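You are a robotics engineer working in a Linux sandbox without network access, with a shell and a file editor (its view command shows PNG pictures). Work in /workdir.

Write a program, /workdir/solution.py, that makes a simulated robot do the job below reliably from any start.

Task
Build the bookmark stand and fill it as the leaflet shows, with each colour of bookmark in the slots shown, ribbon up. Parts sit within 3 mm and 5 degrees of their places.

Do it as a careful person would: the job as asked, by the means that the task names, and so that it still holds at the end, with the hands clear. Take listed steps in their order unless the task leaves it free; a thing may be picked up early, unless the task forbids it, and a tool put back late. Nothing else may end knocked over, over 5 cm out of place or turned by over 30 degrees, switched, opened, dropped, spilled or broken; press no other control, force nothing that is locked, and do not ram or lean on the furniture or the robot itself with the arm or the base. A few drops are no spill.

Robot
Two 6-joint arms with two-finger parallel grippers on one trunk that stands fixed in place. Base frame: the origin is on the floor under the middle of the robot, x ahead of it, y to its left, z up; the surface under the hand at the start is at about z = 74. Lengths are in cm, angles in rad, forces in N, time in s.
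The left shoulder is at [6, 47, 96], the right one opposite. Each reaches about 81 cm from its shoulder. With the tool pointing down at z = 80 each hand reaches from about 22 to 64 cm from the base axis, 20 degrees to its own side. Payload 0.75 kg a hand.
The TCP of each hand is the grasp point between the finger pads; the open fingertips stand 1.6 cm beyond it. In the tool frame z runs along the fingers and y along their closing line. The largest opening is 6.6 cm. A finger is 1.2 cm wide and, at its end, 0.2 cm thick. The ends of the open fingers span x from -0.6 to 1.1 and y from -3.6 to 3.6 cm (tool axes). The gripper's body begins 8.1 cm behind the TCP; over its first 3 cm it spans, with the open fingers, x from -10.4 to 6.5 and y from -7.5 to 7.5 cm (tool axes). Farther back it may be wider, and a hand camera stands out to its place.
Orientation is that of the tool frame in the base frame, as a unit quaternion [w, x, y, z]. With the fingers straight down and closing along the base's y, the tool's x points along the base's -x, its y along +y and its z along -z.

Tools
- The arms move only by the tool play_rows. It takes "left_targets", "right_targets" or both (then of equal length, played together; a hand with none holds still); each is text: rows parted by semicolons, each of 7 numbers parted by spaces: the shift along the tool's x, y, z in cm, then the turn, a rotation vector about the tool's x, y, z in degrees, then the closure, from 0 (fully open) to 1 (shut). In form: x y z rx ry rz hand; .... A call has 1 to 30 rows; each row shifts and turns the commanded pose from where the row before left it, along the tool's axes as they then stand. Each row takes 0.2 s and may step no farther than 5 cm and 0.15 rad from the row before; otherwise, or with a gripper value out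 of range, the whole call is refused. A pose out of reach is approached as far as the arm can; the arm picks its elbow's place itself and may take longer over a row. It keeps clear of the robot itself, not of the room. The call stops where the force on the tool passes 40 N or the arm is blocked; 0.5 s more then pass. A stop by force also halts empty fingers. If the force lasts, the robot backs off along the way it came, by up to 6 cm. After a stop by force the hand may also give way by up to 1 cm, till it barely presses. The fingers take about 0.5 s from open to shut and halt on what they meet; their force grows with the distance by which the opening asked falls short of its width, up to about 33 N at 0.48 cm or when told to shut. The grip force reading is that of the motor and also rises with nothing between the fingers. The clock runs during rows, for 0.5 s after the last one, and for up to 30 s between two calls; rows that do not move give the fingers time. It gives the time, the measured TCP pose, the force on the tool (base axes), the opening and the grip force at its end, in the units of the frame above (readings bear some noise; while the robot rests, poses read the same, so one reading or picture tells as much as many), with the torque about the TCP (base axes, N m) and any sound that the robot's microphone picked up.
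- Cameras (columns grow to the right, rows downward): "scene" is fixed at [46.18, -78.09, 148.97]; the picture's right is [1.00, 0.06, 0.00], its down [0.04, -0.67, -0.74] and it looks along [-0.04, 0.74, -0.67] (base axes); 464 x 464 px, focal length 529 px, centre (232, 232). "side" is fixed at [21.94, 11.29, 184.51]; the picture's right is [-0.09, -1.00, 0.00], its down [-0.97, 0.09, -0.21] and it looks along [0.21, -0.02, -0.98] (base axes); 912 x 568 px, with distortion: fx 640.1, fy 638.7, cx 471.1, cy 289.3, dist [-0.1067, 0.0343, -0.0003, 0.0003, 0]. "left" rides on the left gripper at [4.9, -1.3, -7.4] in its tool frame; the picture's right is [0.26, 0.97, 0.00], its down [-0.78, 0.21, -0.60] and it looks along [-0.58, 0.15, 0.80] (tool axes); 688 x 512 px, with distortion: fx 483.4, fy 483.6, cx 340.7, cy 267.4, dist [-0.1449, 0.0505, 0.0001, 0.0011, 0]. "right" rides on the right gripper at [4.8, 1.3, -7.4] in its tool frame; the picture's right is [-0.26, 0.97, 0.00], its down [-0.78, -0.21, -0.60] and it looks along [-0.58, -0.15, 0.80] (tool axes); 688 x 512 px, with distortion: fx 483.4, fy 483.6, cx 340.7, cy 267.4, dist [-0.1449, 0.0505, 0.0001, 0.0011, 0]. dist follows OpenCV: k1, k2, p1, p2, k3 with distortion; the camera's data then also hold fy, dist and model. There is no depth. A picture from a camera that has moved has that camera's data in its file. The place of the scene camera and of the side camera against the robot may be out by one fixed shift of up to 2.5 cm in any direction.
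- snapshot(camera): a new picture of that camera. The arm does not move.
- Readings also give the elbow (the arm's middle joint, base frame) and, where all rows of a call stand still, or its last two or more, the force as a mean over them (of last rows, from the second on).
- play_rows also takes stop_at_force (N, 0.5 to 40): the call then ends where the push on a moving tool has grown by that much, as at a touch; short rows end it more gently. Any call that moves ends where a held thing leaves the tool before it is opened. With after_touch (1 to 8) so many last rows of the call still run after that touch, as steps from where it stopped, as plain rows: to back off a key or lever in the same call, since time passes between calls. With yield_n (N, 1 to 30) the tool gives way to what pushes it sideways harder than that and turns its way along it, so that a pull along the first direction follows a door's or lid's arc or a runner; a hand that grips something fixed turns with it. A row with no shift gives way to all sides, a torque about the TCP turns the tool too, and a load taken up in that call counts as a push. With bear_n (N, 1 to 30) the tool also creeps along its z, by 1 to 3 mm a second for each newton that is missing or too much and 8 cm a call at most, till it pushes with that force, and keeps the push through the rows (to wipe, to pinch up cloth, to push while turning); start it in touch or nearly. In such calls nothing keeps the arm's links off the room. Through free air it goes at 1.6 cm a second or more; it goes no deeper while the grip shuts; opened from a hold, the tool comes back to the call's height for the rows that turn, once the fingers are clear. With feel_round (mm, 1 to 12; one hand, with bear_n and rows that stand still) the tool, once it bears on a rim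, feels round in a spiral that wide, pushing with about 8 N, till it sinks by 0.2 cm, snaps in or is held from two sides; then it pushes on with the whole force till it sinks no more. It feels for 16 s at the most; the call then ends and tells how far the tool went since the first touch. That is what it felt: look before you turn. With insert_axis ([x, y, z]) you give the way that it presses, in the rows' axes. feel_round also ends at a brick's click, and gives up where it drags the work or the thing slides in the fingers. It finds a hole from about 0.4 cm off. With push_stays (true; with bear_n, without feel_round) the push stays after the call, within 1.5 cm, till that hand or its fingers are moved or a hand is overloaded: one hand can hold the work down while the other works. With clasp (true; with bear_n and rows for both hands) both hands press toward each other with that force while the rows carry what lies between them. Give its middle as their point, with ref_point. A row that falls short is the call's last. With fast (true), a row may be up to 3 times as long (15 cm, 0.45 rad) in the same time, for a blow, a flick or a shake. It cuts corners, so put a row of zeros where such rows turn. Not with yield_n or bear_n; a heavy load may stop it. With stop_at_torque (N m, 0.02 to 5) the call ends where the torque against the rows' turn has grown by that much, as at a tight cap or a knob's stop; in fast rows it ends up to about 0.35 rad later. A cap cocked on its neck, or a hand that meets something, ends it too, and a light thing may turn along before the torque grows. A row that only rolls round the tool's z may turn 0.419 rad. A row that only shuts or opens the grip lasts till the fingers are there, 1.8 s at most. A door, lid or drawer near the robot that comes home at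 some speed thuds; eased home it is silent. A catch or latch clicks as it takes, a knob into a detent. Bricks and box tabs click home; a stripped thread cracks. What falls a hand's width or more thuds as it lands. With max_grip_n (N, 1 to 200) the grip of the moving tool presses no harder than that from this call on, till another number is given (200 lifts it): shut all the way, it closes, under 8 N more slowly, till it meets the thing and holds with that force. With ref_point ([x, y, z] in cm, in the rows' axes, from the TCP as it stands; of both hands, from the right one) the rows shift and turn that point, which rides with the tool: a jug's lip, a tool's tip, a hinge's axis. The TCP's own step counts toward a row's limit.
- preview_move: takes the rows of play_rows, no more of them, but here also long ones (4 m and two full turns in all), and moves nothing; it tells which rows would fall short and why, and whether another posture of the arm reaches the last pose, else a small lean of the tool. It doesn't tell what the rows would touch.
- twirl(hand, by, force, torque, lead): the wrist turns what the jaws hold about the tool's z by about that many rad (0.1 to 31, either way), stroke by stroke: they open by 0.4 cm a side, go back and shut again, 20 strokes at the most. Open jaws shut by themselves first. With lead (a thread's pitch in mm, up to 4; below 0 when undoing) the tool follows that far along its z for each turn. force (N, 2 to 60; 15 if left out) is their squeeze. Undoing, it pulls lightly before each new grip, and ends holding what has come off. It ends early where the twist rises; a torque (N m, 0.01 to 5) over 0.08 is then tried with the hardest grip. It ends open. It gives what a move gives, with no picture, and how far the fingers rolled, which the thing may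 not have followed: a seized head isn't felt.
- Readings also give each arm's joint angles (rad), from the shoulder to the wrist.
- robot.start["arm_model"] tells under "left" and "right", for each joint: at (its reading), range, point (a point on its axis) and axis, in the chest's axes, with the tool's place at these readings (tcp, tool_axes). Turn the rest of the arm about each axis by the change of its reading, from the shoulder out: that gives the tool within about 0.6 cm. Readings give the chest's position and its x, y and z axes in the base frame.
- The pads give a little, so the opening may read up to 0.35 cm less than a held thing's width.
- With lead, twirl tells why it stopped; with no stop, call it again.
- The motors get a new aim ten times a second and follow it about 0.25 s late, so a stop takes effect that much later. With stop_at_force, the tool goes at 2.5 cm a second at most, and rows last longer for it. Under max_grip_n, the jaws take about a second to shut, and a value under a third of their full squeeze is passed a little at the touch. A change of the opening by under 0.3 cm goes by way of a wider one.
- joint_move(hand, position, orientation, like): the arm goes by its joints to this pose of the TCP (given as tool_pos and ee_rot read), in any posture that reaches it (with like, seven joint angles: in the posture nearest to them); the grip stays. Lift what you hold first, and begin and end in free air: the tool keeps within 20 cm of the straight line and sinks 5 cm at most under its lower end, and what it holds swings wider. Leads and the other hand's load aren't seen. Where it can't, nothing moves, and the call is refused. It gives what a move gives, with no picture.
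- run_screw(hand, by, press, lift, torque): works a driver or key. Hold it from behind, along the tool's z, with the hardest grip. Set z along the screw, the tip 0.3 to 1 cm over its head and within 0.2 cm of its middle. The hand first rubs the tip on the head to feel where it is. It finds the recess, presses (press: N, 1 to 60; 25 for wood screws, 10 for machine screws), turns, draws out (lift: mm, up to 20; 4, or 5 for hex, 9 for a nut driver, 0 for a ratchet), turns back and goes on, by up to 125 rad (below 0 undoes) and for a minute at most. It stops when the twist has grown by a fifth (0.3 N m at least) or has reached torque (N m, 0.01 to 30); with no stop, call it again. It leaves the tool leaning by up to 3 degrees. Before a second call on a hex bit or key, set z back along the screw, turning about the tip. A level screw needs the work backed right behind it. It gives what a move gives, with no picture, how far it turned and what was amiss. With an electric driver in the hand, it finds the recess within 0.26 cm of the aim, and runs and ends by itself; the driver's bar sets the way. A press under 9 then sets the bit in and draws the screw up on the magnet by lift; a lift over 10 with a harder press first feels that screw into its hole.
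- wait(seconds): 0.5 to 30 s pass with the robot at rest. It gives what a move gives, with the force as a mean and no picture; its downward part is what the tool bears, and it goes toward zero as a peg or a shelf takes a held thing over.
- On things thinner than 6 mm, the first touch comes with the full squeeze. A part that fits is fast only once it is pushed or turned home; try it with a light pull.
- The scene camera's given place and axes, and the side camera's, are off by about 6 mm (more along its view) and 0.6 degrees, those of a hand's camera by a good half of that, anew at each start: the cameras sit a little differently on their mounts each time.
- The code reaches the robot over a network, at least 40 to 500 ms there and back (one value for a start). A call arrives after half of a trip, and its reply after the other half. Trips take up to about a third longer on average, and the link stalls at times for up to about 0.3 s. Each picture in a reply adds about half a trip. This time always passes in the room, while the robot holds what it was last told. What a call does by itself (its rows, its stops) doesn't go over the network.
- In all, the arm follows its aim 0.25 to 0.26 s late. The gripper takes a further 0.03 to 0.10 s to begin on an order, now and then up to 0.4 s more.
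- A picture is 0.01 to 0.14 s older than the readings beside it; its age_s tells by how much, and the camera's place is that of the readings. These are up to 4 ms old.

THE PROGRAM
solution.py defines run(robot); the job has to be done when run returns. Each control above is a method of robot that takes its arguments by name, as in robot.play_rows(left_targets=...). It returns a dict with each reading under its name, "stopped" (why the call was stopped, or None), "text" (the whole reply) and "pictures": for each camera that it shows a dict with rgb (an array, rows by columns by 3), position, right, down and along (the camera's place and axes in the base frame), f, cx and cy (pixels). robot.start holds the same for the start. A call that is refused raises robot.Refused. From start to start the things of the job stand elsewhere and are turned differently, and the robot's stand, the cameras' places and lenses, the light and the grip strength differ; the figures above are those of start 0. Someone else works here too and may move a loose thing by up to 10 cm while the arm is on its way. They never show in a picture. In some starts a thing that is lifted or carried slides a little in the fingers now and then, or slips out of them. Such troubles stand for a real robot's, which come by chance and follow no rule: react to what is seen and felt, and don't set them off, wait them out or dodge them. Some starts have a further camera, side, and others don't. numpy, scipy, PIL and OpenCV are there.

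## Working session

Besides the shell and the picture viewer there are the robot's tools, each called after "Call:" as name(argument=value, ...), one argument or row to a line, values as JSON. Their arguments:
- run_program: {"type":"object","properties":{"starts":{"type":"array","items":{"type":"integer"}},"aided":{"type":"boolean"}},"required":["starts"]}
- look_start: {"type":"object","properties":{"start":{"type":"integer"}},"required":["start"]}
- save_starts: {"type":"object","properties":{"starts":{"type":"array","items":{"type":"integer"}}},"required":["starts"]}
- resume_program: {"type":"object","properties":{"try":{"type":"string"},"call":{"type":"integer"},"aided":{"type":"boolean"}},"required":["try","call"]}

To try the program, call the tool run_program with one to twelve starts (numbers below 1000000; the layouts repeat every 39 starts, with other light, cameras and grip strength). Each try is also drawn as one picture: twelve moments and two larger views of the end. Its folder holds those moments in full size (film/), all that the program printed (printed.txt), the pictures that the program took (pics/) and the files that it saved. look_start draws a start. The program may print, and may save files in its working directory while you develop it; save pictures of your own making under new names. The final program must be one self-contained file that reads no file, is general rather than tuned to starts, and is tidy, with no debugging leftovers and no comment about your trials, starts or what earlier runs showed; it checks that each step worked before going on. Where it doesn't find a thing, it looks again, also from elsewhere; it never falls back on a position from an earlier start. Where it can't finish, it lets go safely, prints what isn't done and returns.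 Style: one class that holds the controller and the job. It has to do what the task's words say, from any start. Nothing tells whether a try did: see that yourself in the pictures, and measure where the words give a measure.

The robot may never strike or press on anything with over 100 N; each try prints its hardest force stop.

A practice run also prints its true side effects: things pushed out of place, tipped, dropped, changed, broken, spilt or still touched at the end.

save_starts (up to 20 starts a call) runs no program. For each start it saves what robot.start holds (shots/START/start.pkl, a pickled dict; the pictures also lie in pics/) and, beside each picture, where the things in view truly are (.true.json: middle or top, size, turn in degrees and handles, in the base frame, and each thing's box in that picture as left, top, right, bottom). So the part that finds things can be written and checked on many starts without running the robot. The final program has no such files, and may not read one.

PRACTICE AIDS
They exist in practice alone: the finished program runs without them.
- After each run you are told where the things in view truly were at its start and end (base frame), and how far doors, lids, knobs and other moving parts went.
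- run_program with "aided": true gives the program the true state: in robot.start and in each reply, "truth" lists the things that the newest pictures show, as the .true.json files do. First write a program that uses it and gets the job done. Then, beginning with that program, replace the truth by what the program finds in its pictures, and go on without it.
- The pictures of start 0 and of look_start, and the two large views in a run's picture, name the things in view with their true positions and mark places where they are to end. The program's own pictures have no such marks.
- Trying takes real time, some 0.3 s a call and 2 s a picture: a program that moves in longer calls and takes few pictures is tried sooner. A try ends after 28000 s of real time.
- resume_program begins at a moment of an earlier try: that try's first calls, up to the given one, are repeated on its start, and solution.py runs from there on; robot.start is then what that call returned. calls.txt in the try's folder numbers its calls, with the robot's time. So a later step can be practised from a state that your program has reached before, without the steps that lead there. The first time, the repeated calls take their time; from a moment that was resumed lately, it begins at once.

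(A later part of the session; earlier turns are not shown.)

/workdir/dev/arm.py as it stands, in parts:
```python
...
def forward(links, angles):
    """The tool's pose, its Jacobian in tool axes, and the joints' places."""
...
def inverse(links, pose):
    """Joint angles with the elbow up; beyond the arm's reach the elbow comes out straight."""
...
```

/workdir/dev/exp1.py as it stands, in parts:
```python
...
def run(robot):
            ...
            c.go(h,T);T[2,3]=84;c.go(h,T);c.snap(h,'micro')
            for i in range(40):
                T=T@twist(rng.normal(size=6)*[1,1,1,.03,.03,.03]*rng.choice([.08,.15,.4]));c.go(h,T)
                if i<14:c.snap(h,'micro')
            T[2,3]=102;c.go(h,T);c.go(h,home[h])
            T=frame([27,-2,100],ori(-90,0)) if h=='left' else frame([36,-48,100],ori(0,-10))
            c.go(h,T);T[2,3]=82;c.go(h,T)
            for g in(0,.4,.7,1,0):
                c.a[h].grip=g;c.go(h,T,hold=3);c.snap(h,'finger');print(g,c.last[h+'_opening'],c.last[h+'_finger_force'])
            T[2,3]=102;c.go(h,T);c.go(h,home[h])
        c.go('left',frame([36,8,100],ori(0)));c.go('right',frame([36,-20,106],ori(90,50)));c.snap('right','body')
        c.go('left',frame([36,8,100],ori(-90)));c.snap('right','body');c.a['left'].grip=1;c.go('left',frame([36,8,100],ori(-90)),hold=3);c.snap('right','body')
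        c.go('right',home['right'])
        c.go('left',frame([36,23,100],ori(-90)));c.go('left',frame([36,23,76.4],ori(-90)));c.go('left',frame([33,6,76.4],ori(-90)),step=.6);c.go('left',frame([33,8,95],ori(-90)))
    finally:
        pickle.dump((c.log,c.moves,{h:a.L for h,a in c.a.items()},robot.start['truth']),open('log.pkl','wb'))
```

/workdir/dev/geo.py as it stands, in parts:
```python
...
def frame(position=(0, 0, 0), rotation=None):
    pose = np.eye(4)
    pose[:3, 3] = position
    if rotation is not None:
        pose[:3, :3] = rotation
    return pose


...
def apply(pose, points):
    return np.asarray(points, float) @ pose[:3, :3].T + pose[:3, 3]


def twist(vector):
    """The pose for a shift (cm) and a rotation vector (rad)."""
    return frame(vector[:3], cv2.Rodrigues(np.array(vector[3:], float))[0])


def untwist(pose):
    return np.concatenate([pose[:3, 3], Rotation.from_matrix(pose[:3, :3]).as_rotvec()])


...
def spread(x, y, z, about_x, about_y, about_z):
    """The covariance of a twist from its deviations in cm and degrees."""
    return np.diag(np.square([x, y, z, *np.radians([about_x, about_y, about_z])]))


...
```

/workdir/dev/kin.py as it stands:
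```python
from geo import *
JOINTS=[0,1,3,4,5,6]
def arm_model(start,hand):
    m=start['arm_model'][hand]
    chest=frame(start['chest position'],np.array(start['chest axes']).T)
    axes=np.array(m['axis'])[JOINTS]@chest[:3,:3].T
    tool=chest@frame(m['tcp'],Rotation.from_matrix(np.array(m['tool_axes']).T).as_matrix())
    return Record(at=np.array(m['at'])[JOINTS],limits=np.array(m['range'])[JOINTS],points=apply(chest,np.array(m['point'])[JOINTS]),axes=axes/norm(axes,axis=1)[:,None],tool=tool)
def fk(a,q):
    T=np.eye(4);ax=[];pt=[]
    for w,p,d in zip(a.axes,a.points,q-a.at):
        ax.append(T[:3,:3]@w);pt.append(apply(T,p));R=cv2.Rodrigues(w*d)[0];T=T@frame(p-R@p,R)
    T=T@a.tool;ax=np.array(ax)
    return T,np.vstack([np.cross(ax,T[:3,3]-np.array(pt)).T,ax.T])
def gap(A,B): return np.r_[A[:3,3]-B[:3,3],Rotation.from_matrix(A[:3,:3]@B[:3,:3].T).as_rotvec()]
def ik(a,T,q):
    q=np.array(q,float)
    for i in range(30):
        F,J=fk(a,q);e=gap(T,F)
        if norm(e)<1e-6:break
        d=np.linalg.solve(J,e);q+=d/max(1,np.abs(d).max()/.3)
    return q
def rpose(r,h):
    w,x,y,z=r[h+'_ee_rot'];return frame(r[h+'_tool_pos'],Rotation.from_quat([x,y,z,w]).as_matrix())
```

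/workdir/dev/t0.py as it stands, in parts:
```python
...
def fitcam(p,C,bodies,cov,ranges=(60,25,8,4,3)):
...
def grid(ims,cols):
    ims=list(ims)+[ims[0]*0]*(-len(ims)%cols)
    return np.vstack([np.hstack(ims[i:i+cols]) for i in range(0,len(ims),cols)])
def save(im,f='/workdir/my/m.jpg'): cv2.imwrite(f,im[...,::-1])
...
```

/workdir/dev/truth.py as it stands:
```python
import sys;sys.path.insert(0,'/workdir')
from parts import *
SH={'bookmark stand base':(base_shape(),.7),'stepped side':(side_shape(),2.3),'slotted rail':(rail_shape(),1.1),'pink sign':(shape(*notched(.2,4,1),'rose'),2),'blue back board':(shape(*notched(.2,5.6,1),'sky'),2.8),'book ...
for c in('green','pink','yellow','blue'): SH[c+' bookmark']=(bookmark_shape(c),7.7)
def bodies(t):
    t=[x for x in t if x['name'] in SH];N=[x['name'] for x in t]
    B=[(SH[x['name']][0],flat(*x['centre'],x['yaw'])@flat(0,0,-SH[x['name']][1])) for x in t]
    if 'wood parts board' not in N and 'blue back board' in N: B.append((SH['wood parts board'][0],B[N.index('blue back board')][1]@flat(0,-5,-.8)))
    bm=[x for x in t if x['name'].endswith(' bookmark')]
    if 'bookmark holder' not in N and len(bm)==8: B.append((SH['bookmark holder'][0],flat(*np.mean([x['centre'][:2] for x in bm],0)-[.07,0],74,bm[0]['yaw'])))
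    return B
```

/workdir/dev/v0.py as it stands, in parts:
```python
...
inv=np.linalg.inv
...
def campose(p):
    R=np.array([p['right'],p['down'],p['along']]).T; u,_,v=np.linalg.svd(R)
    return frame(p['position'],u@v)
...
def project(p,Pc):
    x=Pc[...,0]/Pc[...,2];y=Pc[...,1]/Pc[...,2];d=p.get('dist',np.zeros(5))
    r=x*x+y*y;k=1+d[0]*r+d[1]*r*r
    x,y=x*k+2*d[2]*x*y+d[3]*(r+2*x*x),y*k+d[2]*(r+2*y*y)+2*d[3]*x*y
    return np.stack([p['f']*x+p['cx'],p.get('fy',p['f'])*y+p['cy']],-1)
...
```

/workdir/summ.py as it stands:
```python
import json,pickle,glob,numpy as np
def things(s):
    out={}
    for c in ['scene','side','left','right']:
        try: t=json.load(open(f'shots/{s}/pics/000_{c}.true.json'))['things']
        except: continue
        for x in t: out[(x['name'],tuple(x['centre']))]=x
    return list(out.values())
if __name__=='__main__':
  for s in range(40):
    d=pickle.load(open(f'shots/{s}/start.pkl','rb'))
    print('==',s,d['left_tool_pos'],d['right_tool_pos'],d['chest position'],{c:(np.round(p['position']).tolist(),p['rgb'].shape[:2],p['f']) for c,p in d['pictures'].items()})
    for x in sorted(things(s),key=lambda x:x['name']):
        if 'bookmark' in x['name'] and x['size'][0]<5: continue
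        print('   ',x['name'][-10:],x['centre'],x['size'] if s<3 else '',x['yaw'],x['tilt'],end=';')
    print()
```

```bash
cd /workdir; ls -l --time-style=full-iso runs/006*/solution.py runs/006*/log.pkl | cut -c30-; cat > dev/a7.py <<'E'
from t0 import *
import pickle
np.set_printoptions(linewidth=200,suppress=True,precision=2)
for s in(18,57):
    log,mv,L,tr=pickle.load(open(f'runs/006_start{s}/log.pkl','rb'))
    print(mv[-1]['err'],mv[-1]['F'],mv[-2]['err'],mv[-2]['F'])
    for h in L:
      for nm,lo,hi in(('small',.01,.2),('mid',.2,1.5),('big',8,99)):
        M=[m for m in mv[:-1] if m['h']==h and lo<norm(m['g'][:3])<hi];E=np.array([m['err'] for m in M])*[10,10,10,57,57,57]
        print(s,h,nm,len(M),'mean',E.mean(0),'sd',E.std(0))
      M=[m for m in mv[:-1] if m['h']==h and .01<norm(m['g'][:3])<1.5]
      d=np.array([m['got']-m['q0'] for m in M])*1e3;l=np.array([m['want']+m['lead']-m['got'] for m in M])*1e3
      print('  ',' '.join('j%d +%.1f(%.1f) -%.1f(%.1f)'%(j,l[d[:,j]>1.5,j].mean(),l[d[:,j]>1.5,j].std(),-l[d[:,j]<-1.5,j].mean(),l[d[:,j]<-1.5,j].std()) for j in range(6)))
ims=[x['p']['rgb'][::-1,::-1] for x in log if x['tag']=='body']+[x['p']['rgb'][::-1,::-1] for x in log if x['tag']=='finger'][1:4]
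save(cv2.resize(grid(ims,3),None,fx=.7,fy=.7,interpolation=cv2.INTER_AREA))
E
python3 dev/a7.py
```

```text
5032 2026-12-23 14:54:29.412864164 +0000 runs/006_start18/log.pkl
4258 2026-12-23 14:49:03.103593682 +0000 runs/006_start18/solution.py
4965 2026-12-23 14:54:40.996863644 +0000 runs/006_start57/log.pkl
4258 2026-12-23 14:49:02.316208971 +0000 runs/006_start57/solution.py
[ 2.56 17.06 -0.9   0.06  0.05  0.06] [2.1, -4.0, 1.5] [-0.6   0.52 -0.87  0.02  0.02  0.01] [0.8, -0.2, 2.3]Traceback (most recent call last):
  File "/workdir/dev/a7.py", line 9, in <module>
    M=[m for m in mv[:-1] if m['h']==h and lo<norm(m['g'][:3])<hi];E=np.array([m['err'] for m in M])*[10,10,10,57,57,57]
                                                                     ~~~~~~~~~~~~~~~~~~~~~~~~~~~~~~~^~~~~~~~~~~~~~~~~~~~
ValueError: operands could not be broadcast together with shapes (0,) (6,) 
```

View /workdir/my/m.jpg

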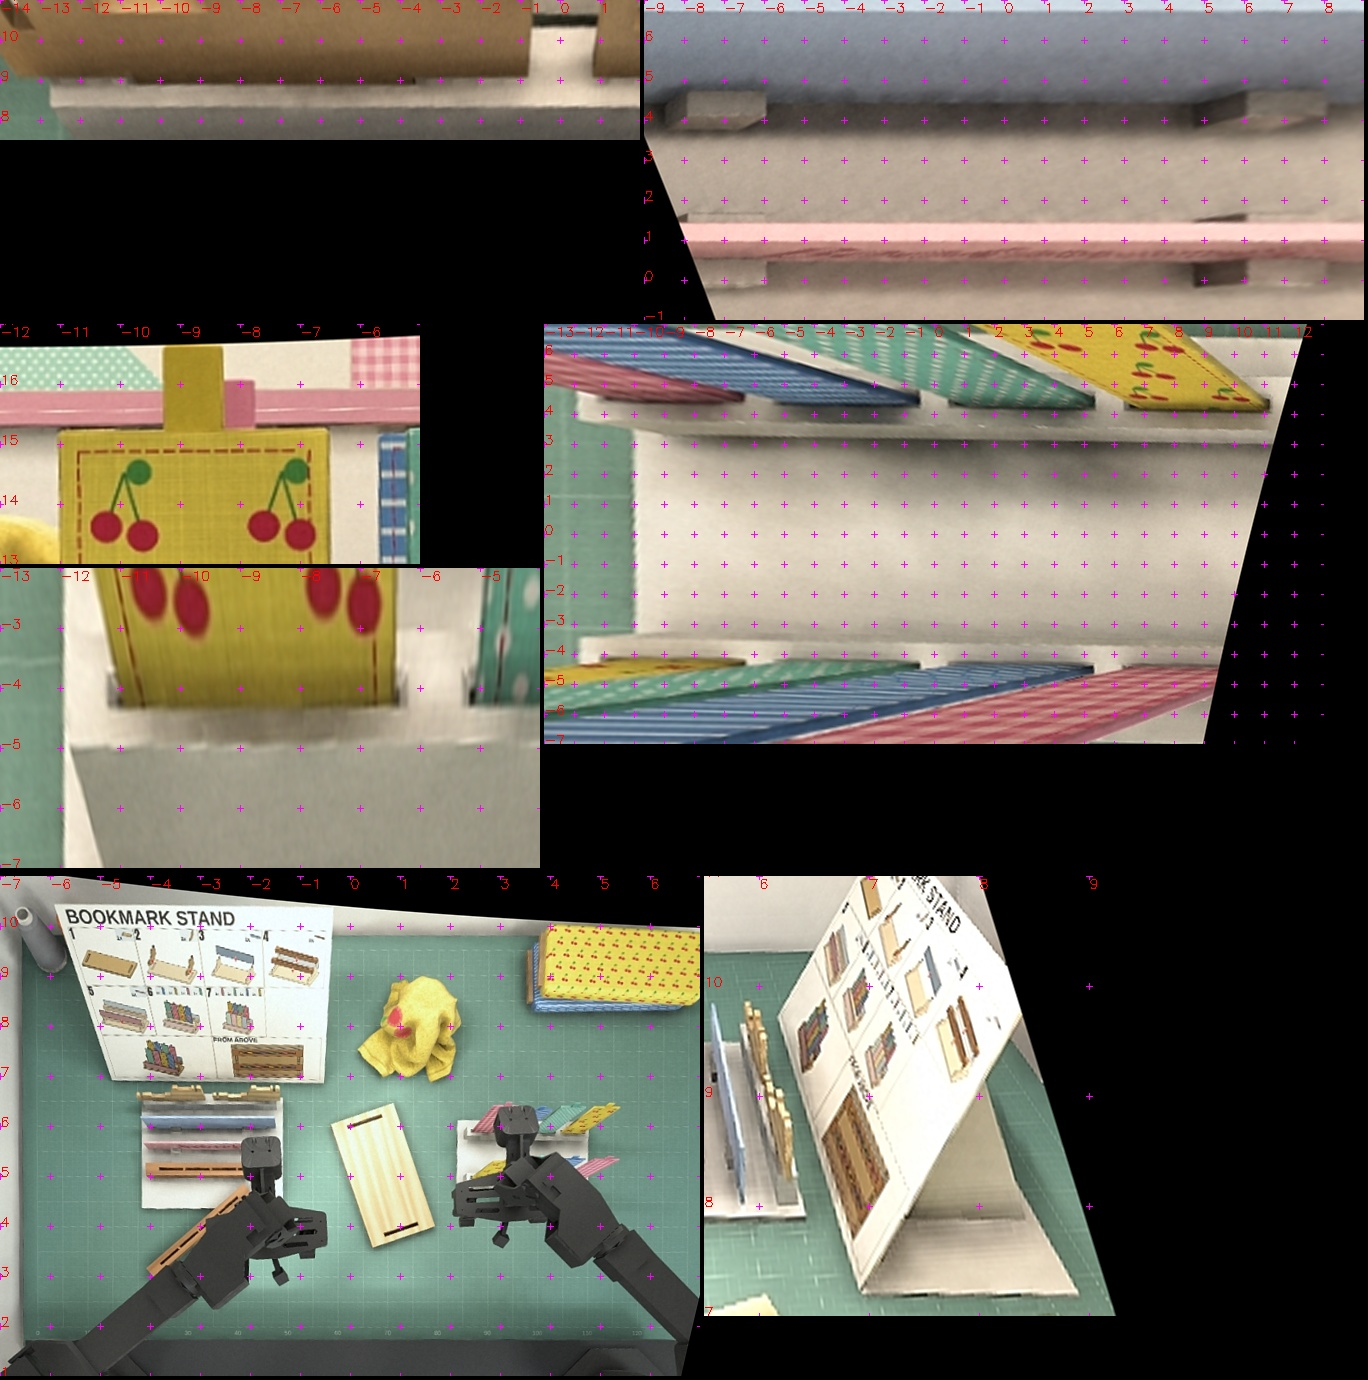

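View /workdir/runs/006_start18/film.png

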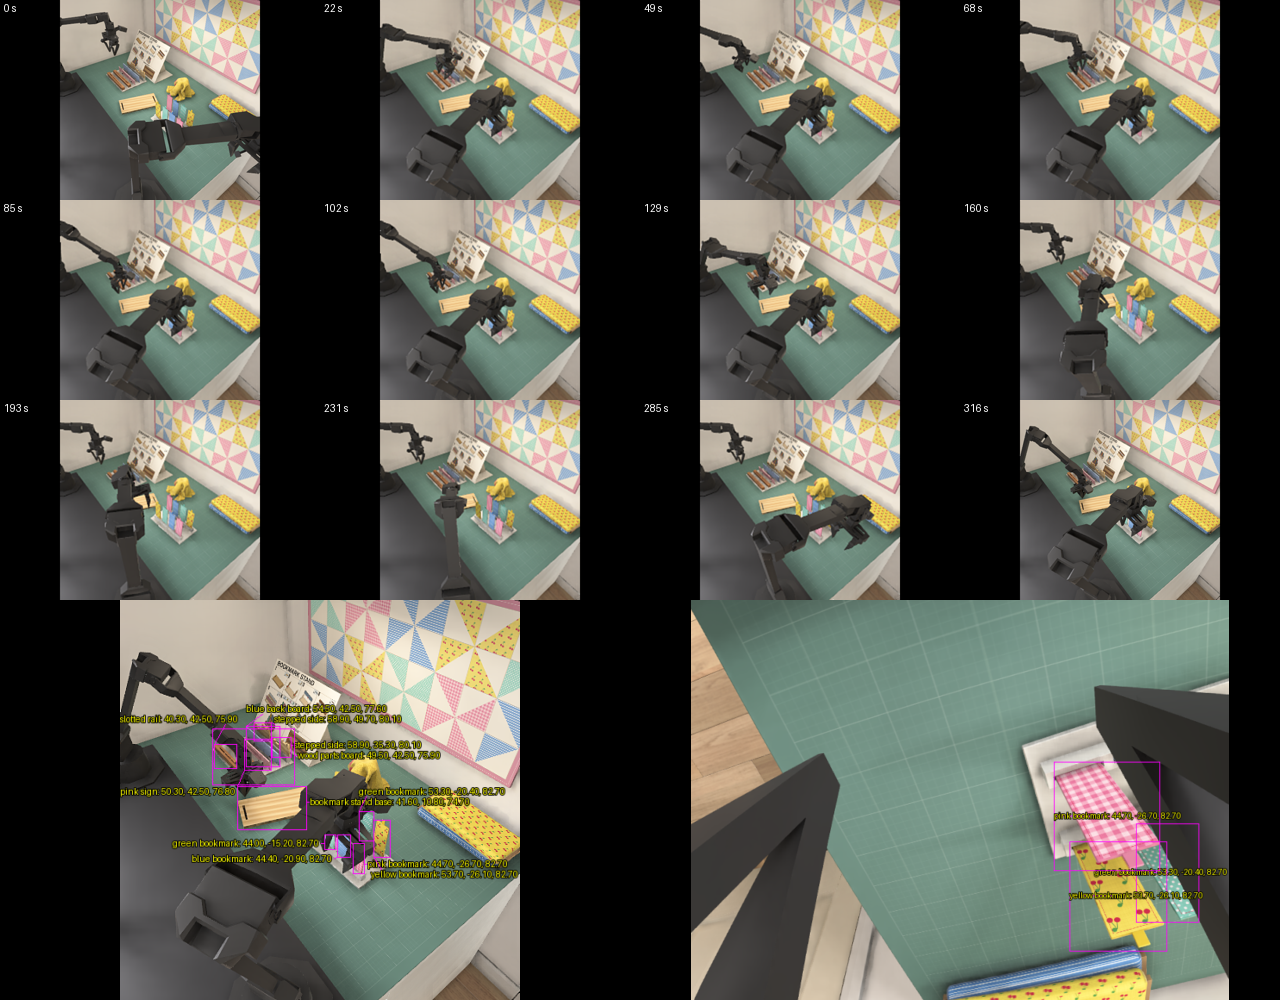

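```bash
cd /workdir; sed -i "s/('small',.01,.2),('mid',.2,1.5)/('mid',.01,2.5)/; s/<1.5\]$/<2.5]/" dev/a7.py; python3 dev/a7.py 2>&1 | grep -v Warn
```

```text
[ 2.56 17.06 -0.9   0.06  0.05  0.06] [2.1, -4.0, 1.5] [-0.6   0.52 -0.87  0.02  0.02  0.01] [0.8, -0.2, 2.3]
18 left mid 47 mean [-2.42  3.36 -6.5   0.76  0.75 -0.08] sd [1.44 1.26 2.36 0.32 0.27 0.17]
18 left big 27 mean [-1.45  1.96 -9.11  0.89  1.05 -0.02] sd [1.71 1.91 3.5  0.49 0.39 0.21]
   j0 +2.8(3.9) -6.5(4.4) j1 +-6.1(2.5) -23.9(3.0) j2 +-2.2(6.5) -16.5(3.4) j3 +0.7(2.9) -1.7(3.1) j4 +0.1(4.2) -1.2(4.3) j5 +-0.5(5.5) -8.1(3.3)
18 right mid 45 mean [ -1.69  -3.4  -10.68  -1.22   0.69   0.06] sd [0.97 1.95 4.   0.58 0.23 0.14]
18 right big 28 mean [-0.62 -0.85 -9.46 -0.78  0.98  0.08] sd [1.46 1.33 3.19 0.52 0.37 0.15]
   j0 +4.1(3.2) -3.3(1.2) j1 +-20.3(4.9) -34.0(5.2) j2 +2.7(4.8) -10.7(4.1) j3 +2.0(3.0) -1.2(2.2) j4 +-1.8(3.9) -3.8(4.2) j5 +5.8(3.8) -2.3(4.2)
[ 2.56 17.08 -0.89  0.06  0.05  0.05] [2.7, -3.1, 0.4] [-0.6   0.55 -0.86  0.02  0.02 -0.  ] [1.1, -1.5, 2.6]
57 left mid 47 mean [-3.25  2.44 -6.63  0.77  0.63 -0.06] sd [1.6  1.1  2.47 0.31 0.24 0.18]
57 left big 27 mean [-1.88  1.73 -9.45  0.9   1.    0.02] sd [1.54 1.8  3.47 0.52 0.4  0.16]
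   j0 +7.7(1.7) -0.4(4.7) j1 +-3.3(1.4) -23.4(3.1) j2 +-5.7(4.5) -18.7(3.9) j3 +-1.7(2.9) -3.5(2.5) j4 +2.7(3.0) --0.9(3.3) j5 +6.2(3.7) -1.1(4.9)
57 right mid 45 mean [ -1.67  -3.25 -11.43  -1.19   0.65   0.08] sd [0.72 1.57 3.81 0.52 0.18 0.13]
57 right big 28 mean [-1.13 -0.85 -9.62 -0.83  0.96  0.01] sd [1.23 1.04 3.42 0.52 0.39 0.14]
   j0 +4.3(1.3) -4.2(1.0) j1 +-12.4(0.0) -35.3(4.0) j2 +1.7(3.4) -12.1(2.1) j3 +3.5(3.0) -1.4(2.6) j4 +0.1(2.3) -0.2(3.5) j5 +5.5(3.2) -2.4(3.9)
```

```bash
cd /workdir
cat > dev/a8.py <<'E'
from t0 import *
from arm import *
import pickle
np.set_printoptions(linewidth=200,suppress=True,precision=1)
for s in(18,57):
    log,mv,L,tr=pickle.load(open(f'runs/006_start{s}/log.pkl','rb'))
    for h in L:
      M=[m for m in mv[:-2] if m['h']==h and norm(m['g'][:3])>3]
      sg=np.array([np.sign(m['lead']) for m in M]);l=np.array([m['want']+m['lead']-m['got'] for m in M])*1e3
      tq=[]
      for m in M:
        T,J,P=forward(L[h],m['got']);ax=T[:3,:3]@J[3:]
        ms=[(1,.8,(P[1]+P[2])/2),(2,.8,(P[2]+P[3])/2),(5,.8,apply(T,[-1,0,-11]))]
        tq.append([sum(w*9.81*np.cross(c-P[j],[0,0,-.01])@ax[:,j] for k,w,c in ms if k>=j) for j in range(6)])
      tq=np.array(tq);o=''
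      for j in range(6):
        A=np.c_[np.ones(len(M)),tq[:,j],sg[:,j],sg[:,j]*np.abs(tq[:,j])*(j==1)];x=np.linalg.lstsq(A,l[:,j])[0];o+=f' j{j}{x}{(l[:,j]-A@x).std():.1f}'
      print(s,h,o)
ims=[x['p']['rgb'][::-1,::-1] for x in log if x['tag']=='body']+[x['p']['rgb'][::-1,::-1] for x in log if x['tag']=='finger'][1:4]
save(cv2.resize(grid(ims,3),None,fx=.7,fy=.7,interpolation=cv2.INTER_AREA))
E
python3 dev/a8.py
```

```text
18 left  j0[-1.2  0.   5.5  0. ]2.4 j1[ 5.4 -3.6  4.3  1.2]4.7 j2[ 25.8 -10.4   8.3   0. ]10.6 j3[ -0.4 -10.3   1.    0. ]2.1 j4[-0.8 -2.2  2.3  0. ]5.1 j5[ -1.8 -43.4   5.7   0. ]3.3
18 right  j0[0.9 0.  4.8 0. ]2.3 j1[-5.9 -2.1  1.9  1.5]5.7 j2[18.4 -7.6  8.5  0. ]9.8 j3[-0.6 -7.7  2.1  0. ]2.3 j4[  1.7 -14.5   2.6   0. ]6.0 j5[  2.3 -12.2   6.    0. ]3.9
57 left  j0[ 0.5 -0.   5.5  0. ]1.7 j1[-2.3 -2.1 -0.4  1.8]3.5 j2[17.5 -9.1 11.1  0. ]6.1 j3[-1.1 -3.8  2.8  0. ]2.1 j4[ 2.  -2.8  2.6  0. ]5.0 j5[ 1.1 95.5  6.1  0. ]2.8
57 right  j0[0.2 0.  4.3 0. ]1.8 j1[-4.2 -2.1 -0.4  1.9]2.8 j2[10.8 -6.4 11.   0. ]5.1 j3[ -0.1 -10.1   2.3   0. ]1.9 j4[1.9 7.7 4.2 0. ]4.1 j5[  0.5 -49.7   5.    0. ]3.0
```

View /workdir/my/m.jpg

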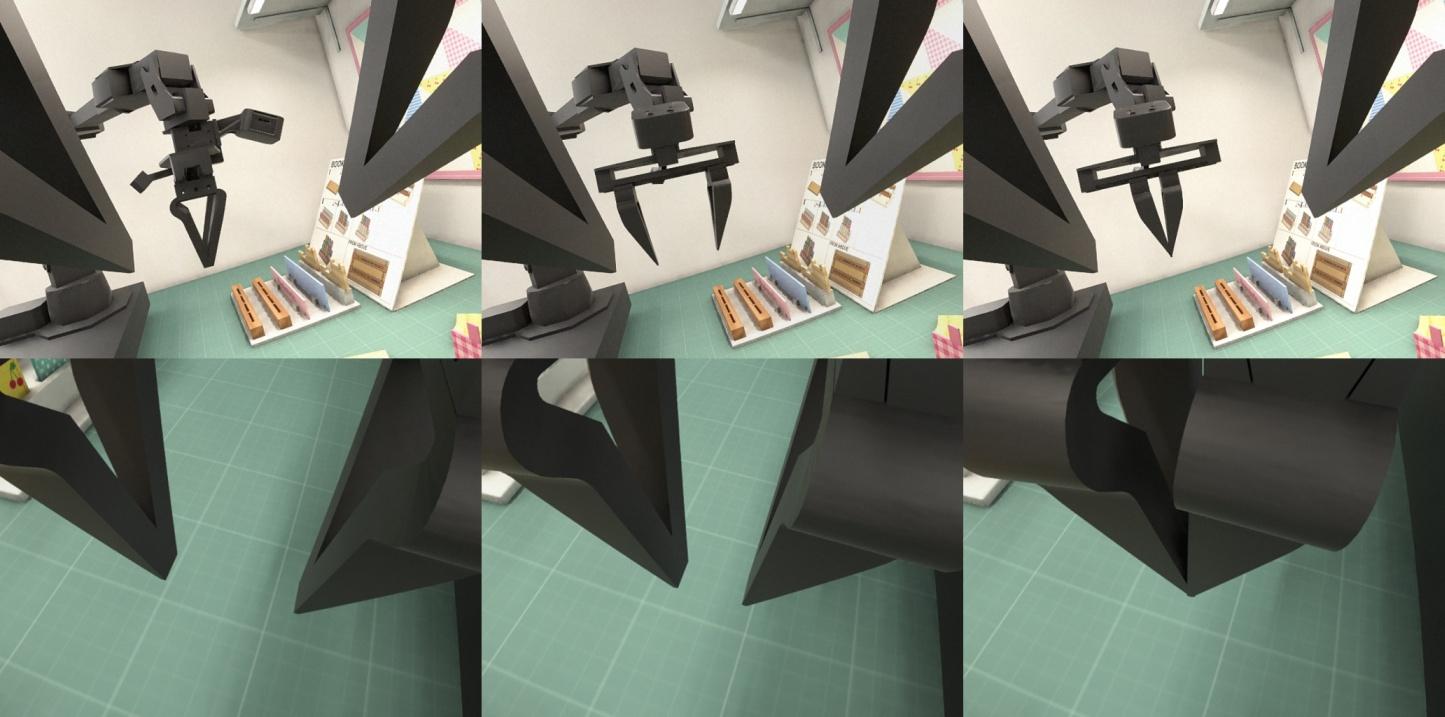

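```bash
cd /workdir; export OMP_NUM_THREADS=1; cat > dev/a8.py <<'E'
from t0 import *
from arm import *
import pickle
from scipy.optimize import least_squares
np.set_printoptions(linewidth=200,suppress=True,precision=1)
def torque(L,q):
    T,J,P=forward(L,q);ax=T[:3,:3]@J[3:]
    ms=[(1,.8,(P[1]+P[2])/2),(2,.8,(P[2]+P[3])/2),(5,.8,apply(T,[-1,0,-11]))]
    return [sum(w*9.81*np.cross(c-P[j],[0,0,-.01])@ax[:,j] for k,w,c in ms if k>=j) for j in range(6)]
for s in(18,57):
    log,mv,L,tr=pickle.load(open(f'runs/006_start{s}/log.pkl','rb'))
    for h in L:
      M=[m for m in mv[:-2] if m['h']==h];band=np.array([4,13,10,3,3,5])*1e-3;CM=[];TQ=[]
      for m in M:
        A=forward(L[h],m['q0'])[0];g=m['g'];n=int(max(norm(g[:3])/3,norm(g[3:])/.08))+2;u=(1-np.cos(np.pi*np.arange(n+1)/n))/2
        Q=np.array([inverse(L[h],frame(A[:3,3]+g[:3]*t,twist(g*t)[:3,:3]@A[:3,:3])) for t in u]);lead=m['l0'];ref=Q[0];cm=[]
        for q in Q[1:]:
            k=np.abs(q-ref)>4e-4;lead=np.where(k,np.sign(q-ref)*band,lead);ref=np.where(k,q,ref);cm.append(q+lead)
        tq=[torque(L[h],q) for q in Q[1:]];CM.append([cm[0]]*(60-n)+cm);TQ.append([tq[0]]*(60-n)+tq)
      CM=np.array(CM)*1e3;TQ=np.array(TQ);G=np.array([m['got'] for m in M])*1e3;Q0=np.array([m['q0'] for m in M])*1e3;o='';big=np.array([norm(m['g'][:3])>3 for m in M])
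      for j in range(6):
        def f(x):
            q=Q0[:,j]
            for k in range(60):
                c=CM[:,k,j]-x[0]-x[1]*TQ[:,k,j];b=x[2]+x[3]*np.abs(TQ[:,k,j]);q=np.clip(q,c-b,c+b)
            return np.r_[q-G[:,j],x*.2]
        r=least_squares(f,[0,-2,3,1]);o+=f' j{j}{r.x}{r.fun[:-4][big].std():.1f}/{r.fun[:-4][~big].std():.1f}'
      print(s,h,o)
E
python3 dev/a8.py; cat > dev/a9.py <<'E'
from t0 import *
from truth import *
from summ import things
import pickle,sys
s=int(sys.argv[1]);log,mv,L,tr=pickle.load(open(f'runs/006_start{s}/log.pkl','rb'));B=bodies(things(18));out=[]
for x in log:
    if x['tag'] in('cal','micro'):
        p=x['p'];C0=campose(p);C,q,S=fitcam(p,C0,B if x['tag']=='cal' else [b for b in B if b[0].colour=='pine'],spread(.7,.7,.7,3,3,3));out.append(dict(tag=x['tag'],h=x['c'],C0=C0,C=C,q=q,S=S,r=x['r']));p.clear()
pickle.dump((out,L),open(f'my/cal{s}.pkl','wb'));print(np.round([x['q'] for x in out],1).tolist())
E
python3 dev/a9.py 18 & python3 dev/a9.py 57; wait
```

```text
18 left  j0[-1.8  0.   5.9  0. ]2.3/1.4 j1[ 3.  -3.   5.   0.9]4.9/2.0 j2[ 0.7 -3.2  4.5  1.3]10.6/2.8 j3[-0.1 -4.4  1.6  0.5]2.2/3.0 j4[-0.4 -3.7  2.3 -5.9]5.1/4.1 j5[-2.9 -3.6  5.8  0. ]3.2/3.0
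18 right  j0[0.7 0.  4.8 0. ]2.3/1.4 j1[-4.6 -2.4  1.6  1.5]5.8/1.9 j2[ 7.2 -3.8  8.7 -0.2]9.9/4.0 j3[ 0.2 -7.   2.2 -2.5]2.2/2.7 j4[  1.4 -30.6   3.8 -19.2]5.9/3.5 j5[ 1.7 -0.5  5.1  6.5]4.0/3.4
57 left  j0[1.4 0.  5.9 0. ]1.7/1.3 j1[-2.2 -2.  -0.2  1.8]3.5/1.6 j2[-0.3 -3.9 -9.4  5.9]6.2/2.2 j3[-1.6 -7.3  2.5 -0.1]2.1/2.5 j4[  2.1  -4.6   3.8 -25. ]4.9/3.1 j5[ 1.7 10.5  5.5 -0.2]3.0/3.2
57 right  j0[ 0.1  0.   4.4 -0. ]1.8/1.2 j1[-2.6 -2.6 -0.4  2. ]2.9/1.6 j2[15.3 -6.9  7.   0.7]5.5/3.2 j3[ 0.8 -7.   2.7  0. ]1.9/2.5 j4[  2.6 -16.9   3.1 -12.5]4.7/3.0 j5[ 0.8 -6.1  4.9 -0.3]3.0/2.9
[0.7, 0.8, 0.7, 0.7, 0.7, 0.6, 0.7, 0.6, 0.6, 0.7, 0.5, 0.8, 0.8, 0.8, 0.5, 0.8, 0.7, 0.6, 0.7, 0.7, 0.8, 0.7, 0.7, 0.6, 0.7, 0.7, 0.7, 0.7, 0.7, 0.7, 0.7, 0.7, 0.7, 0.6, 0.6, 0.6, 0.6, 0.6, 0.6, 0.7, 0.5, 0.6, 0.7, 0.4, 0.6, 0.6, 0.3, 0.6, 0.7, 0.7, 0.7, 1.0, 1.0, 1.0, 1.0, 1.0, 0.9, 0.9, 0.9, 0.9, 0.9, 0.9, 0.9, 0.9, 0.9, 0.9]
[0.7, 0.8, 0.7, 0.8, 0.7, 0.6, 0.8, 0.6, 0.6, 0.7, 0.6, 0.8, 0.8, 0.8, 0.6, 0.8, 0.8, 0.6, 0.7, 0.7, 0.8, 0.7, 0.7, 0.8, 0.8, 0.7, 0.8, 0.7, 0.8, 0.7, 0.7, 0.7, 0.8, 0.6, 0.7, 0.6, 0.6, 0.6, 0.7, 0.7, 0.5, 0.6, 0.7, 0.5, 0.6, 0.6, 0.5, 0.6, 0.7, 0.7, 0.7, 0.8, 0.8, 0.8, 0.7, 1.0, 1.0, 0.9, 1.0, 1.0, 1.0, 0.9, 0.9, 0.9, 0.9, 0.9]
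```

```bash
cd /workdir; export OMP_NUM_THREADS=1; cat > dev/a10.py <<'E'
from arm import *
from kin import rpose,gap
import pickle
from scipy.optimize import least_squares
np.set_printoptions(linewidth=200,suppress=True,precision=2)
U=np.array([10,10,10,57.3,57.3,57.3])
def torque(L,q):
    T,J,P=forward(L,q);ax=T[:3,:3]@J[3:]
    ms=[(1,.8,(P[1]+P[2])/2),(2,.8,(P[2]+P[3])/2),(5,.8,apply(T,[-1,0,-11]))]
    return [sum(w*9.81*np.cross(c-P[j],[0,0,-.01])@ax[:,j] for k,w,c in ms if k>=j) for j in range(6)]
for s in(18,57):
    out,L=pickle.load(open(f'my/cal{s}.pkl','rb'))
    for h in L:
        O=[x for x in out if x['h']==h and x['tag']=='cal' and x['q']>.48];Q=[inverse(L[h],rpose(x['r'],h)) for x in O];TQ=np.array([torque(L[h],q) for q in Q])
        M=twist(np.mean([untwist(inv(rpose(x['r'],h))@x['C0']) for x in O],0))
        def model(x,q,t,mask):
            x=x*mask;return twist(np.r_[x[18:21],0,0,0])@forward(L[h],q+x[:6]+x[12:18]*t+x[21:27]*np.tanh(t/.02))[0]@twist(x[6:12])
        for nm,idx in(('tool',[*range(6,12)]),('joint+tool',range(12)),('+grav',range(18)),('+base',range(21)),('+lash',range(27))):
            mask=np.zeros(27);mask[list(idx)]=1;pr=np.r_[[.04]*6,[.4]*3,[.04]*3,.01,.003,.005,.03,.03,.05,[.5]*3,[.01]*6]
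            f=lambda x:np.r_[np.ravel([gap(o['C']@inv(M),model(x,q,t,mask))*U*[1,1,1,5,5,5] for o,q,t in zip(O,Q,TQ)]),x/pr]
            r=least_squares(f,np.zeros(27),loss='soft_l1');print(s,h,nm,(r.fun[:-27].reshape(-1,6)/[1,1,1,5,5,5]).std(0))
            if nm in('+grav','+lash'): print('    q',r.x[:6]*57.3,'t',r.x[6:12]*U,'g',r.x[12:18]*1e3,r.x[18:21]*10,r.x[21:]*1e3)
        O=[x for x in out if x['h']==h and x['tag']=='micro']
        E=np.array([gap(o['C']@inv(M),o['C0']@inv(M))*U for o in O]);print('  micro',E.std(0),np.array([gap(rpose(o['r'],h),o['C0']@inv(M))*U for o in O]).std(0))
E
python3 dev/a10.py
```

```text
18 left tool [3.07 1.78 2.23 1.08 3.   0.82]
18 left joint+tool [1.24 1.35 1.46 0.17 0.2  0.07]
18 left +grav [1.2  1.24 1.18 0.2  0.21 0.08]
    q [ 1.18 -1.36  1.2  -3.74 -1.64  0.42] t [ 4.31  4.74  0.56 -0.48 -0.37  0.42] g [ 0.    0.81 -1.46 10.26  4.94 27.27] [0. 0. 0.] [0. 0. 0. 0. 0. 0.]
18 left +base [0.67 0.78 0.75 0.15 0.18 0.06]
18 left +lash [0.66 0.77 0.75 0.14 0.18 0.06]
    q [ 1.19 -0.08  0.17 -3.77 -1.9   0.41] t [ 2.32  5.15 -0.22 -0.46 -0.33  0.42] g [ 0.   -0.44  0.21  9.36 -1.87 -0.14] [-5.29  3.47  1.83] [-0.   -0.09  0.19 -0.99 -0.07  0.84]
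  micro [0.46 0.31 0.56 0.14 0.07 0.08] [0.22 0.18 0.2  0.1  0.05 0.07]
18 right tool [1.71 3.31 2.91 2.12 1.48 0.71]
18 right joint+tool [1.16 0.49 1.48 0.15 0.28 0.14]
18 right +grav [1.12 0.51 1.41 0.15 0.28 0.13]
    q [-1.85 -0.43  0.85  4.21  1.19 -0.5 ] t [-7.32 -3.48  8.09  0.18  0.08 -0.55] g [-0.   -0.02 -3.79  0.61 -0.89 27.09] [0. 0. 0.] [0. 0. 0. 0. 0. 0.]
18 right +base [0.75 0.48 1.46 0.11 0.24 0.14]
18 right +lash [0.75 0.51 1.44 0.11 0.23 0.13]
    q [-1.33 -0.28  0.44  4.26  1.55 -0.25] t [-8.18 -1.71  7.3   0.24  0.05 -0.29] g [-0.   -0.19 -4.32 -4.13 -6.15 -0.24] [ 3.18 -4.51 -3.02] [-0.   -0.3   0.47  0.45  0.69  3.76]
  micro [0.52 0.43 1.26 0.11 0.21 0.17] [0.16 0.19 0.25 0.06 0.05 0.04]
57 left tool [2.85 1.86 2.15 1.13 2.96 0.79]
57 left joint+tool [1.26 1.43 1.3  0.27 0.16 0.07]
57 left +grav [1.17 1.32 0.97 0.3  0.18 0.07]
    q [ 1.17 -1.32  0.9  -3.73 -1.7   0.08] t [ 3.62 -2.68 -1.72  0.29 -0.28  0.09] g [ 0.    0.9   0.18 10.81  5.8  23.1 ] [0. 0. 0.] [0. 0. 0. 0. 0. 0.]
57 left +base [0.55 1.11 0.54 0.25 0.16 0.07]
57 left +lash [0.55 1.1  0.55 0.25 0.15 0.07]
    q [ 1.29 -0.15 -0.08 -3.76 -1.73  0.14] t [ 1.43 -2.04 -3.29  0.32 -0.23  0.14] g [-0.   -0.35  0.97  0.88 -4.35 -0.06] [-5.81  2.73 -0.41] [-0.   -0.17 -0.09 -0.26  0.43  1.21]
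  micro [0.6  0.14 0.17 0.04 0.1  0.05] [0.26 0.11 0.3  0.05 0.04 0.04]
57 right tool [2.88 4.23 2.53 1.98 2.02 0.74]
57 right joint+tool [1.33 0.7  1.05 0.18 0.24 0.09]
57 right +grav [1.29 0.74 0.97 0.18 0.23 0.09]
    q [-1.83 -0.26  1.11  4.19  1.29 -0.41] t [-1.03 -2.24 -0.58  0.03  0.09 -0.4 ] g [ 0.   -0.47 -5.42 -2.19 -0.97  4.63] [0. 0. 0.] [0. 0. 0. 0. 0. 0.]
57 right +base [0.92 0.47 1.09 0.11 0.18 0.09]
57 right +lash [0.94 0.45 1.06 0.1  0.18 0.09]
    q [-1.2  -0.47  0.87  4.28  1.54 -0.08] t [-1.71  0.16 -0.76  0.11  0.08 -0.08] g [ 0.   -0.17 -5.42 -4.34 -9.38  1.44] [ 5.08 -4.74 -2.35] [ 0.   -0.5   0.89  0.36  1.41  1.79]
  micro [3.11 1.   0.79 0.42 1.64 1.61] [0.16 0.16 0.17 0.06 0.08 0.06]
```

```bash
cd /workdir; export OMP_NUM_THREADS=1
cat > dev/a11.py <<'E'
from t0 import *
from kin import rpose
import pickle
from scipy.optimize import least_squares
from scipy.ndimage import map_coordinates,distance_transform_edt as edt
from scipy.spatial import ConvexHull
np.set_printoptions(linewidth=200,suppress=True,precision=3)
V=[];k=0
for s in(18,57):
    log=pickle.load(open(f'runs/006_start{s}/log.pkl','rb'))[0]
    for h in('left','right'):
        for x in [x for x in log if x['tag']=='finger' and x['c']==h][:3]:
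            p=x['p'];g=cv2.GaussianBlur(p['rgb'][...,1],(0,0),.7);t=(np.median(g[g>90])+np.median(g[g<75]))/2;m=g<t
            V.append((k,p,inv(rpose(x['r'],h))@campose(p),x['r'][h+'_opening'],cv2.GaussianBlur(np.where(m,.5-edt(m),edt(~m)-.5),(0,0),1)))
        k+=1
def wedge(x,o,sg):
    P=np.array([[.3-x[0],0,1.6],[.3+x[0],0,1.6],[.3+x[0],x[1],1.6],[.3-x[0],x[1],1.6],[x[2],x[4],-1.4],[x[3],x[4],-1.4],[x[6],x[5],-1.4],[x[7],x[5],-1.4]])
    P[:,1]=sg*(P[:,1]+o/2+x[8]);return P
ED=[(0,1),(1,2),(2,3),(3,0),(0,4),(1,5),(2,6),(3,7)]
x=np.r_[.5,.1,-.8,1.4,.3,1.2,1.4,-.8,0,np.zeros(24)];x0=x.copy()
for it in range(5):
    sel=[]
    for k,p,M,o,D in V:
        for sg in(1,-1):
            uv=project(p,apply(inv(M@twist(x[9+6*k:15+6*k])),wedge(x,o,sg)));H={tuple(sorted(e)) for e in ConvexHull(uv).simplices}
            sel.append((k,p,M,o,D,sg,[e for e in ED if tuple(sorted(e)) in H]))
    def pts(x,k,p,M,o,D,sg,E):
        W=wedge(x,o,sg);return project(p,apply(inv(M@twist(x[9+6*k:15+6*k])),[W[a]+(W[b]-W[a])*t for a,b in E for t in np.linspace(.08,.92,10)]))
    f=lambda x:np.r_[np.concatenate([map_coordinates(s[4],pts(x,*s).T[::-1],order=1,mode='nearest') for s in sel]),x[9:]/np.tile([.3,.3,.3,.004,.004,.004],4)*2,(x-x0)[:9]]
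    r=least_squares(f,x,loss='soft_l1' if it<3 else 'cauchy',diff_step=None);x=r.x;print(x[:9],np.median(np.abs(r.fun)),r.fun.std())
print(x[9:].reshape(4,6)*[1,1,1,57,57,57])
E
python3 dev/a11.py
```

```text
[ 0.505  0.184 -1.088  1.4    0.221  0.946  1.592 -0.8    0.023] 0.6341958335170909 2.980480667481336
[ 0.505  0.184 -1.088  1.4    0.221  0.946  1.592 -0.8    0.023] 0.6340483665352712 2.980459969825596
[ 0.505  0.184 -1.088  1.4    0.221  0.946  1.592 -0.8    0.023] 0.6340927221417747 2.9804491676605234
[ 0.509  0.158 -1.148  1.4    0.249  1.379  1.449 -0.8    0.013] 0.5304544416344066 4.5241770148564235
[ 0.509  0.158 -1.148  1.4    0.249  1.379  1.449 -0.8    0.013] 0.5305236738750688 4.524203396899672
[[ 0.59   0.032 -0.329  0.04  -0.084  0.249]
 [ 0.01   0.128  0.885 -0.053 -0.005 -0.035]
 [-0.235  0.082 -0.462  0.038 -0.079 -0.725]
 [-0.081  0.175 -0.112 -0.019 -0.052  0.166]]
```

```bash
cd /workdir; export OMP_NUM_THREADS=1; cat >> dev/a11.py <<'E'
ims=[]
for i in(0,2,4):
    im=np.clip(sel[i][1]['rgb']*1.6,0,255).astype(np.uint8)
    for s in sel[i:i+2]:
        print(s[5],s[6],map_coordinates(s[4],pts(x,*s).T[::-1],order=1,mode='nearest').reshape(-1,10)[:,[0,4,9]].round(1).tolist())
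        for u in pts(x,*s): cv2.circle(im,tuple(np.rint(u).astype(int)),1,(255,0,255),-1)
    ims.append(im[80:][::-1,::-1])
save(cv2.resize(np.hstack(ims),None,fx=.75,fy=.75,interpolation=cv2.INTER_AREA))
E
python3 dev/a11.py | tail -6
```

```text
1 [(0, 1), (1, 2), (0, 4), (2, 6)] [[-0.0, -0.2, 0.1], [-0.1, -1.0, -0.9], [1.0, 0.4, 0.6], [-0.7, -0.8, -0.6]]
-1 [(0, 1), (1, 2), (0, 4), (2, 6)] [[-0.1, -0.4, -0.1], [0.2, -0.9, -1.2], [-0.5, -1.2, -7.6], [-2.1, -12.9, -87.6]]
1 [(0, 1), (1, 2), (0, 4), (2, 6)] [[0.6, 0.6, 0.6], [1.4, 0.8, 1.0], [0.3, 0.3, 1.0], [0.9, 1.1, 1.3]]
-1 [(0, 1), (1, 2), (0, 4), (2, 6)] [[-0.3, -0.1, 0.8], [1.2, 0.1, -0.1], [-0.4, -1.5, -2.2], [-0.4, 0.1, -6.9]]
1 [(0, 1), (1, 2), (0, 4), (2, 6)] [[-0.6, -0.6, -0.6], [0.5, 0.2, 0.6], [-0.7, -0.2, 0.8], [0.8, 0.9, 0.7]]
-1 [(0, 1), (1, 2), (0, 4), (2, 6)] [[0.2, 0.5, 1.1], [1.3, 0.2, 0.2], [0.5, 0.8, 0.4], [-0.3, -1.2, -1.7]]
```

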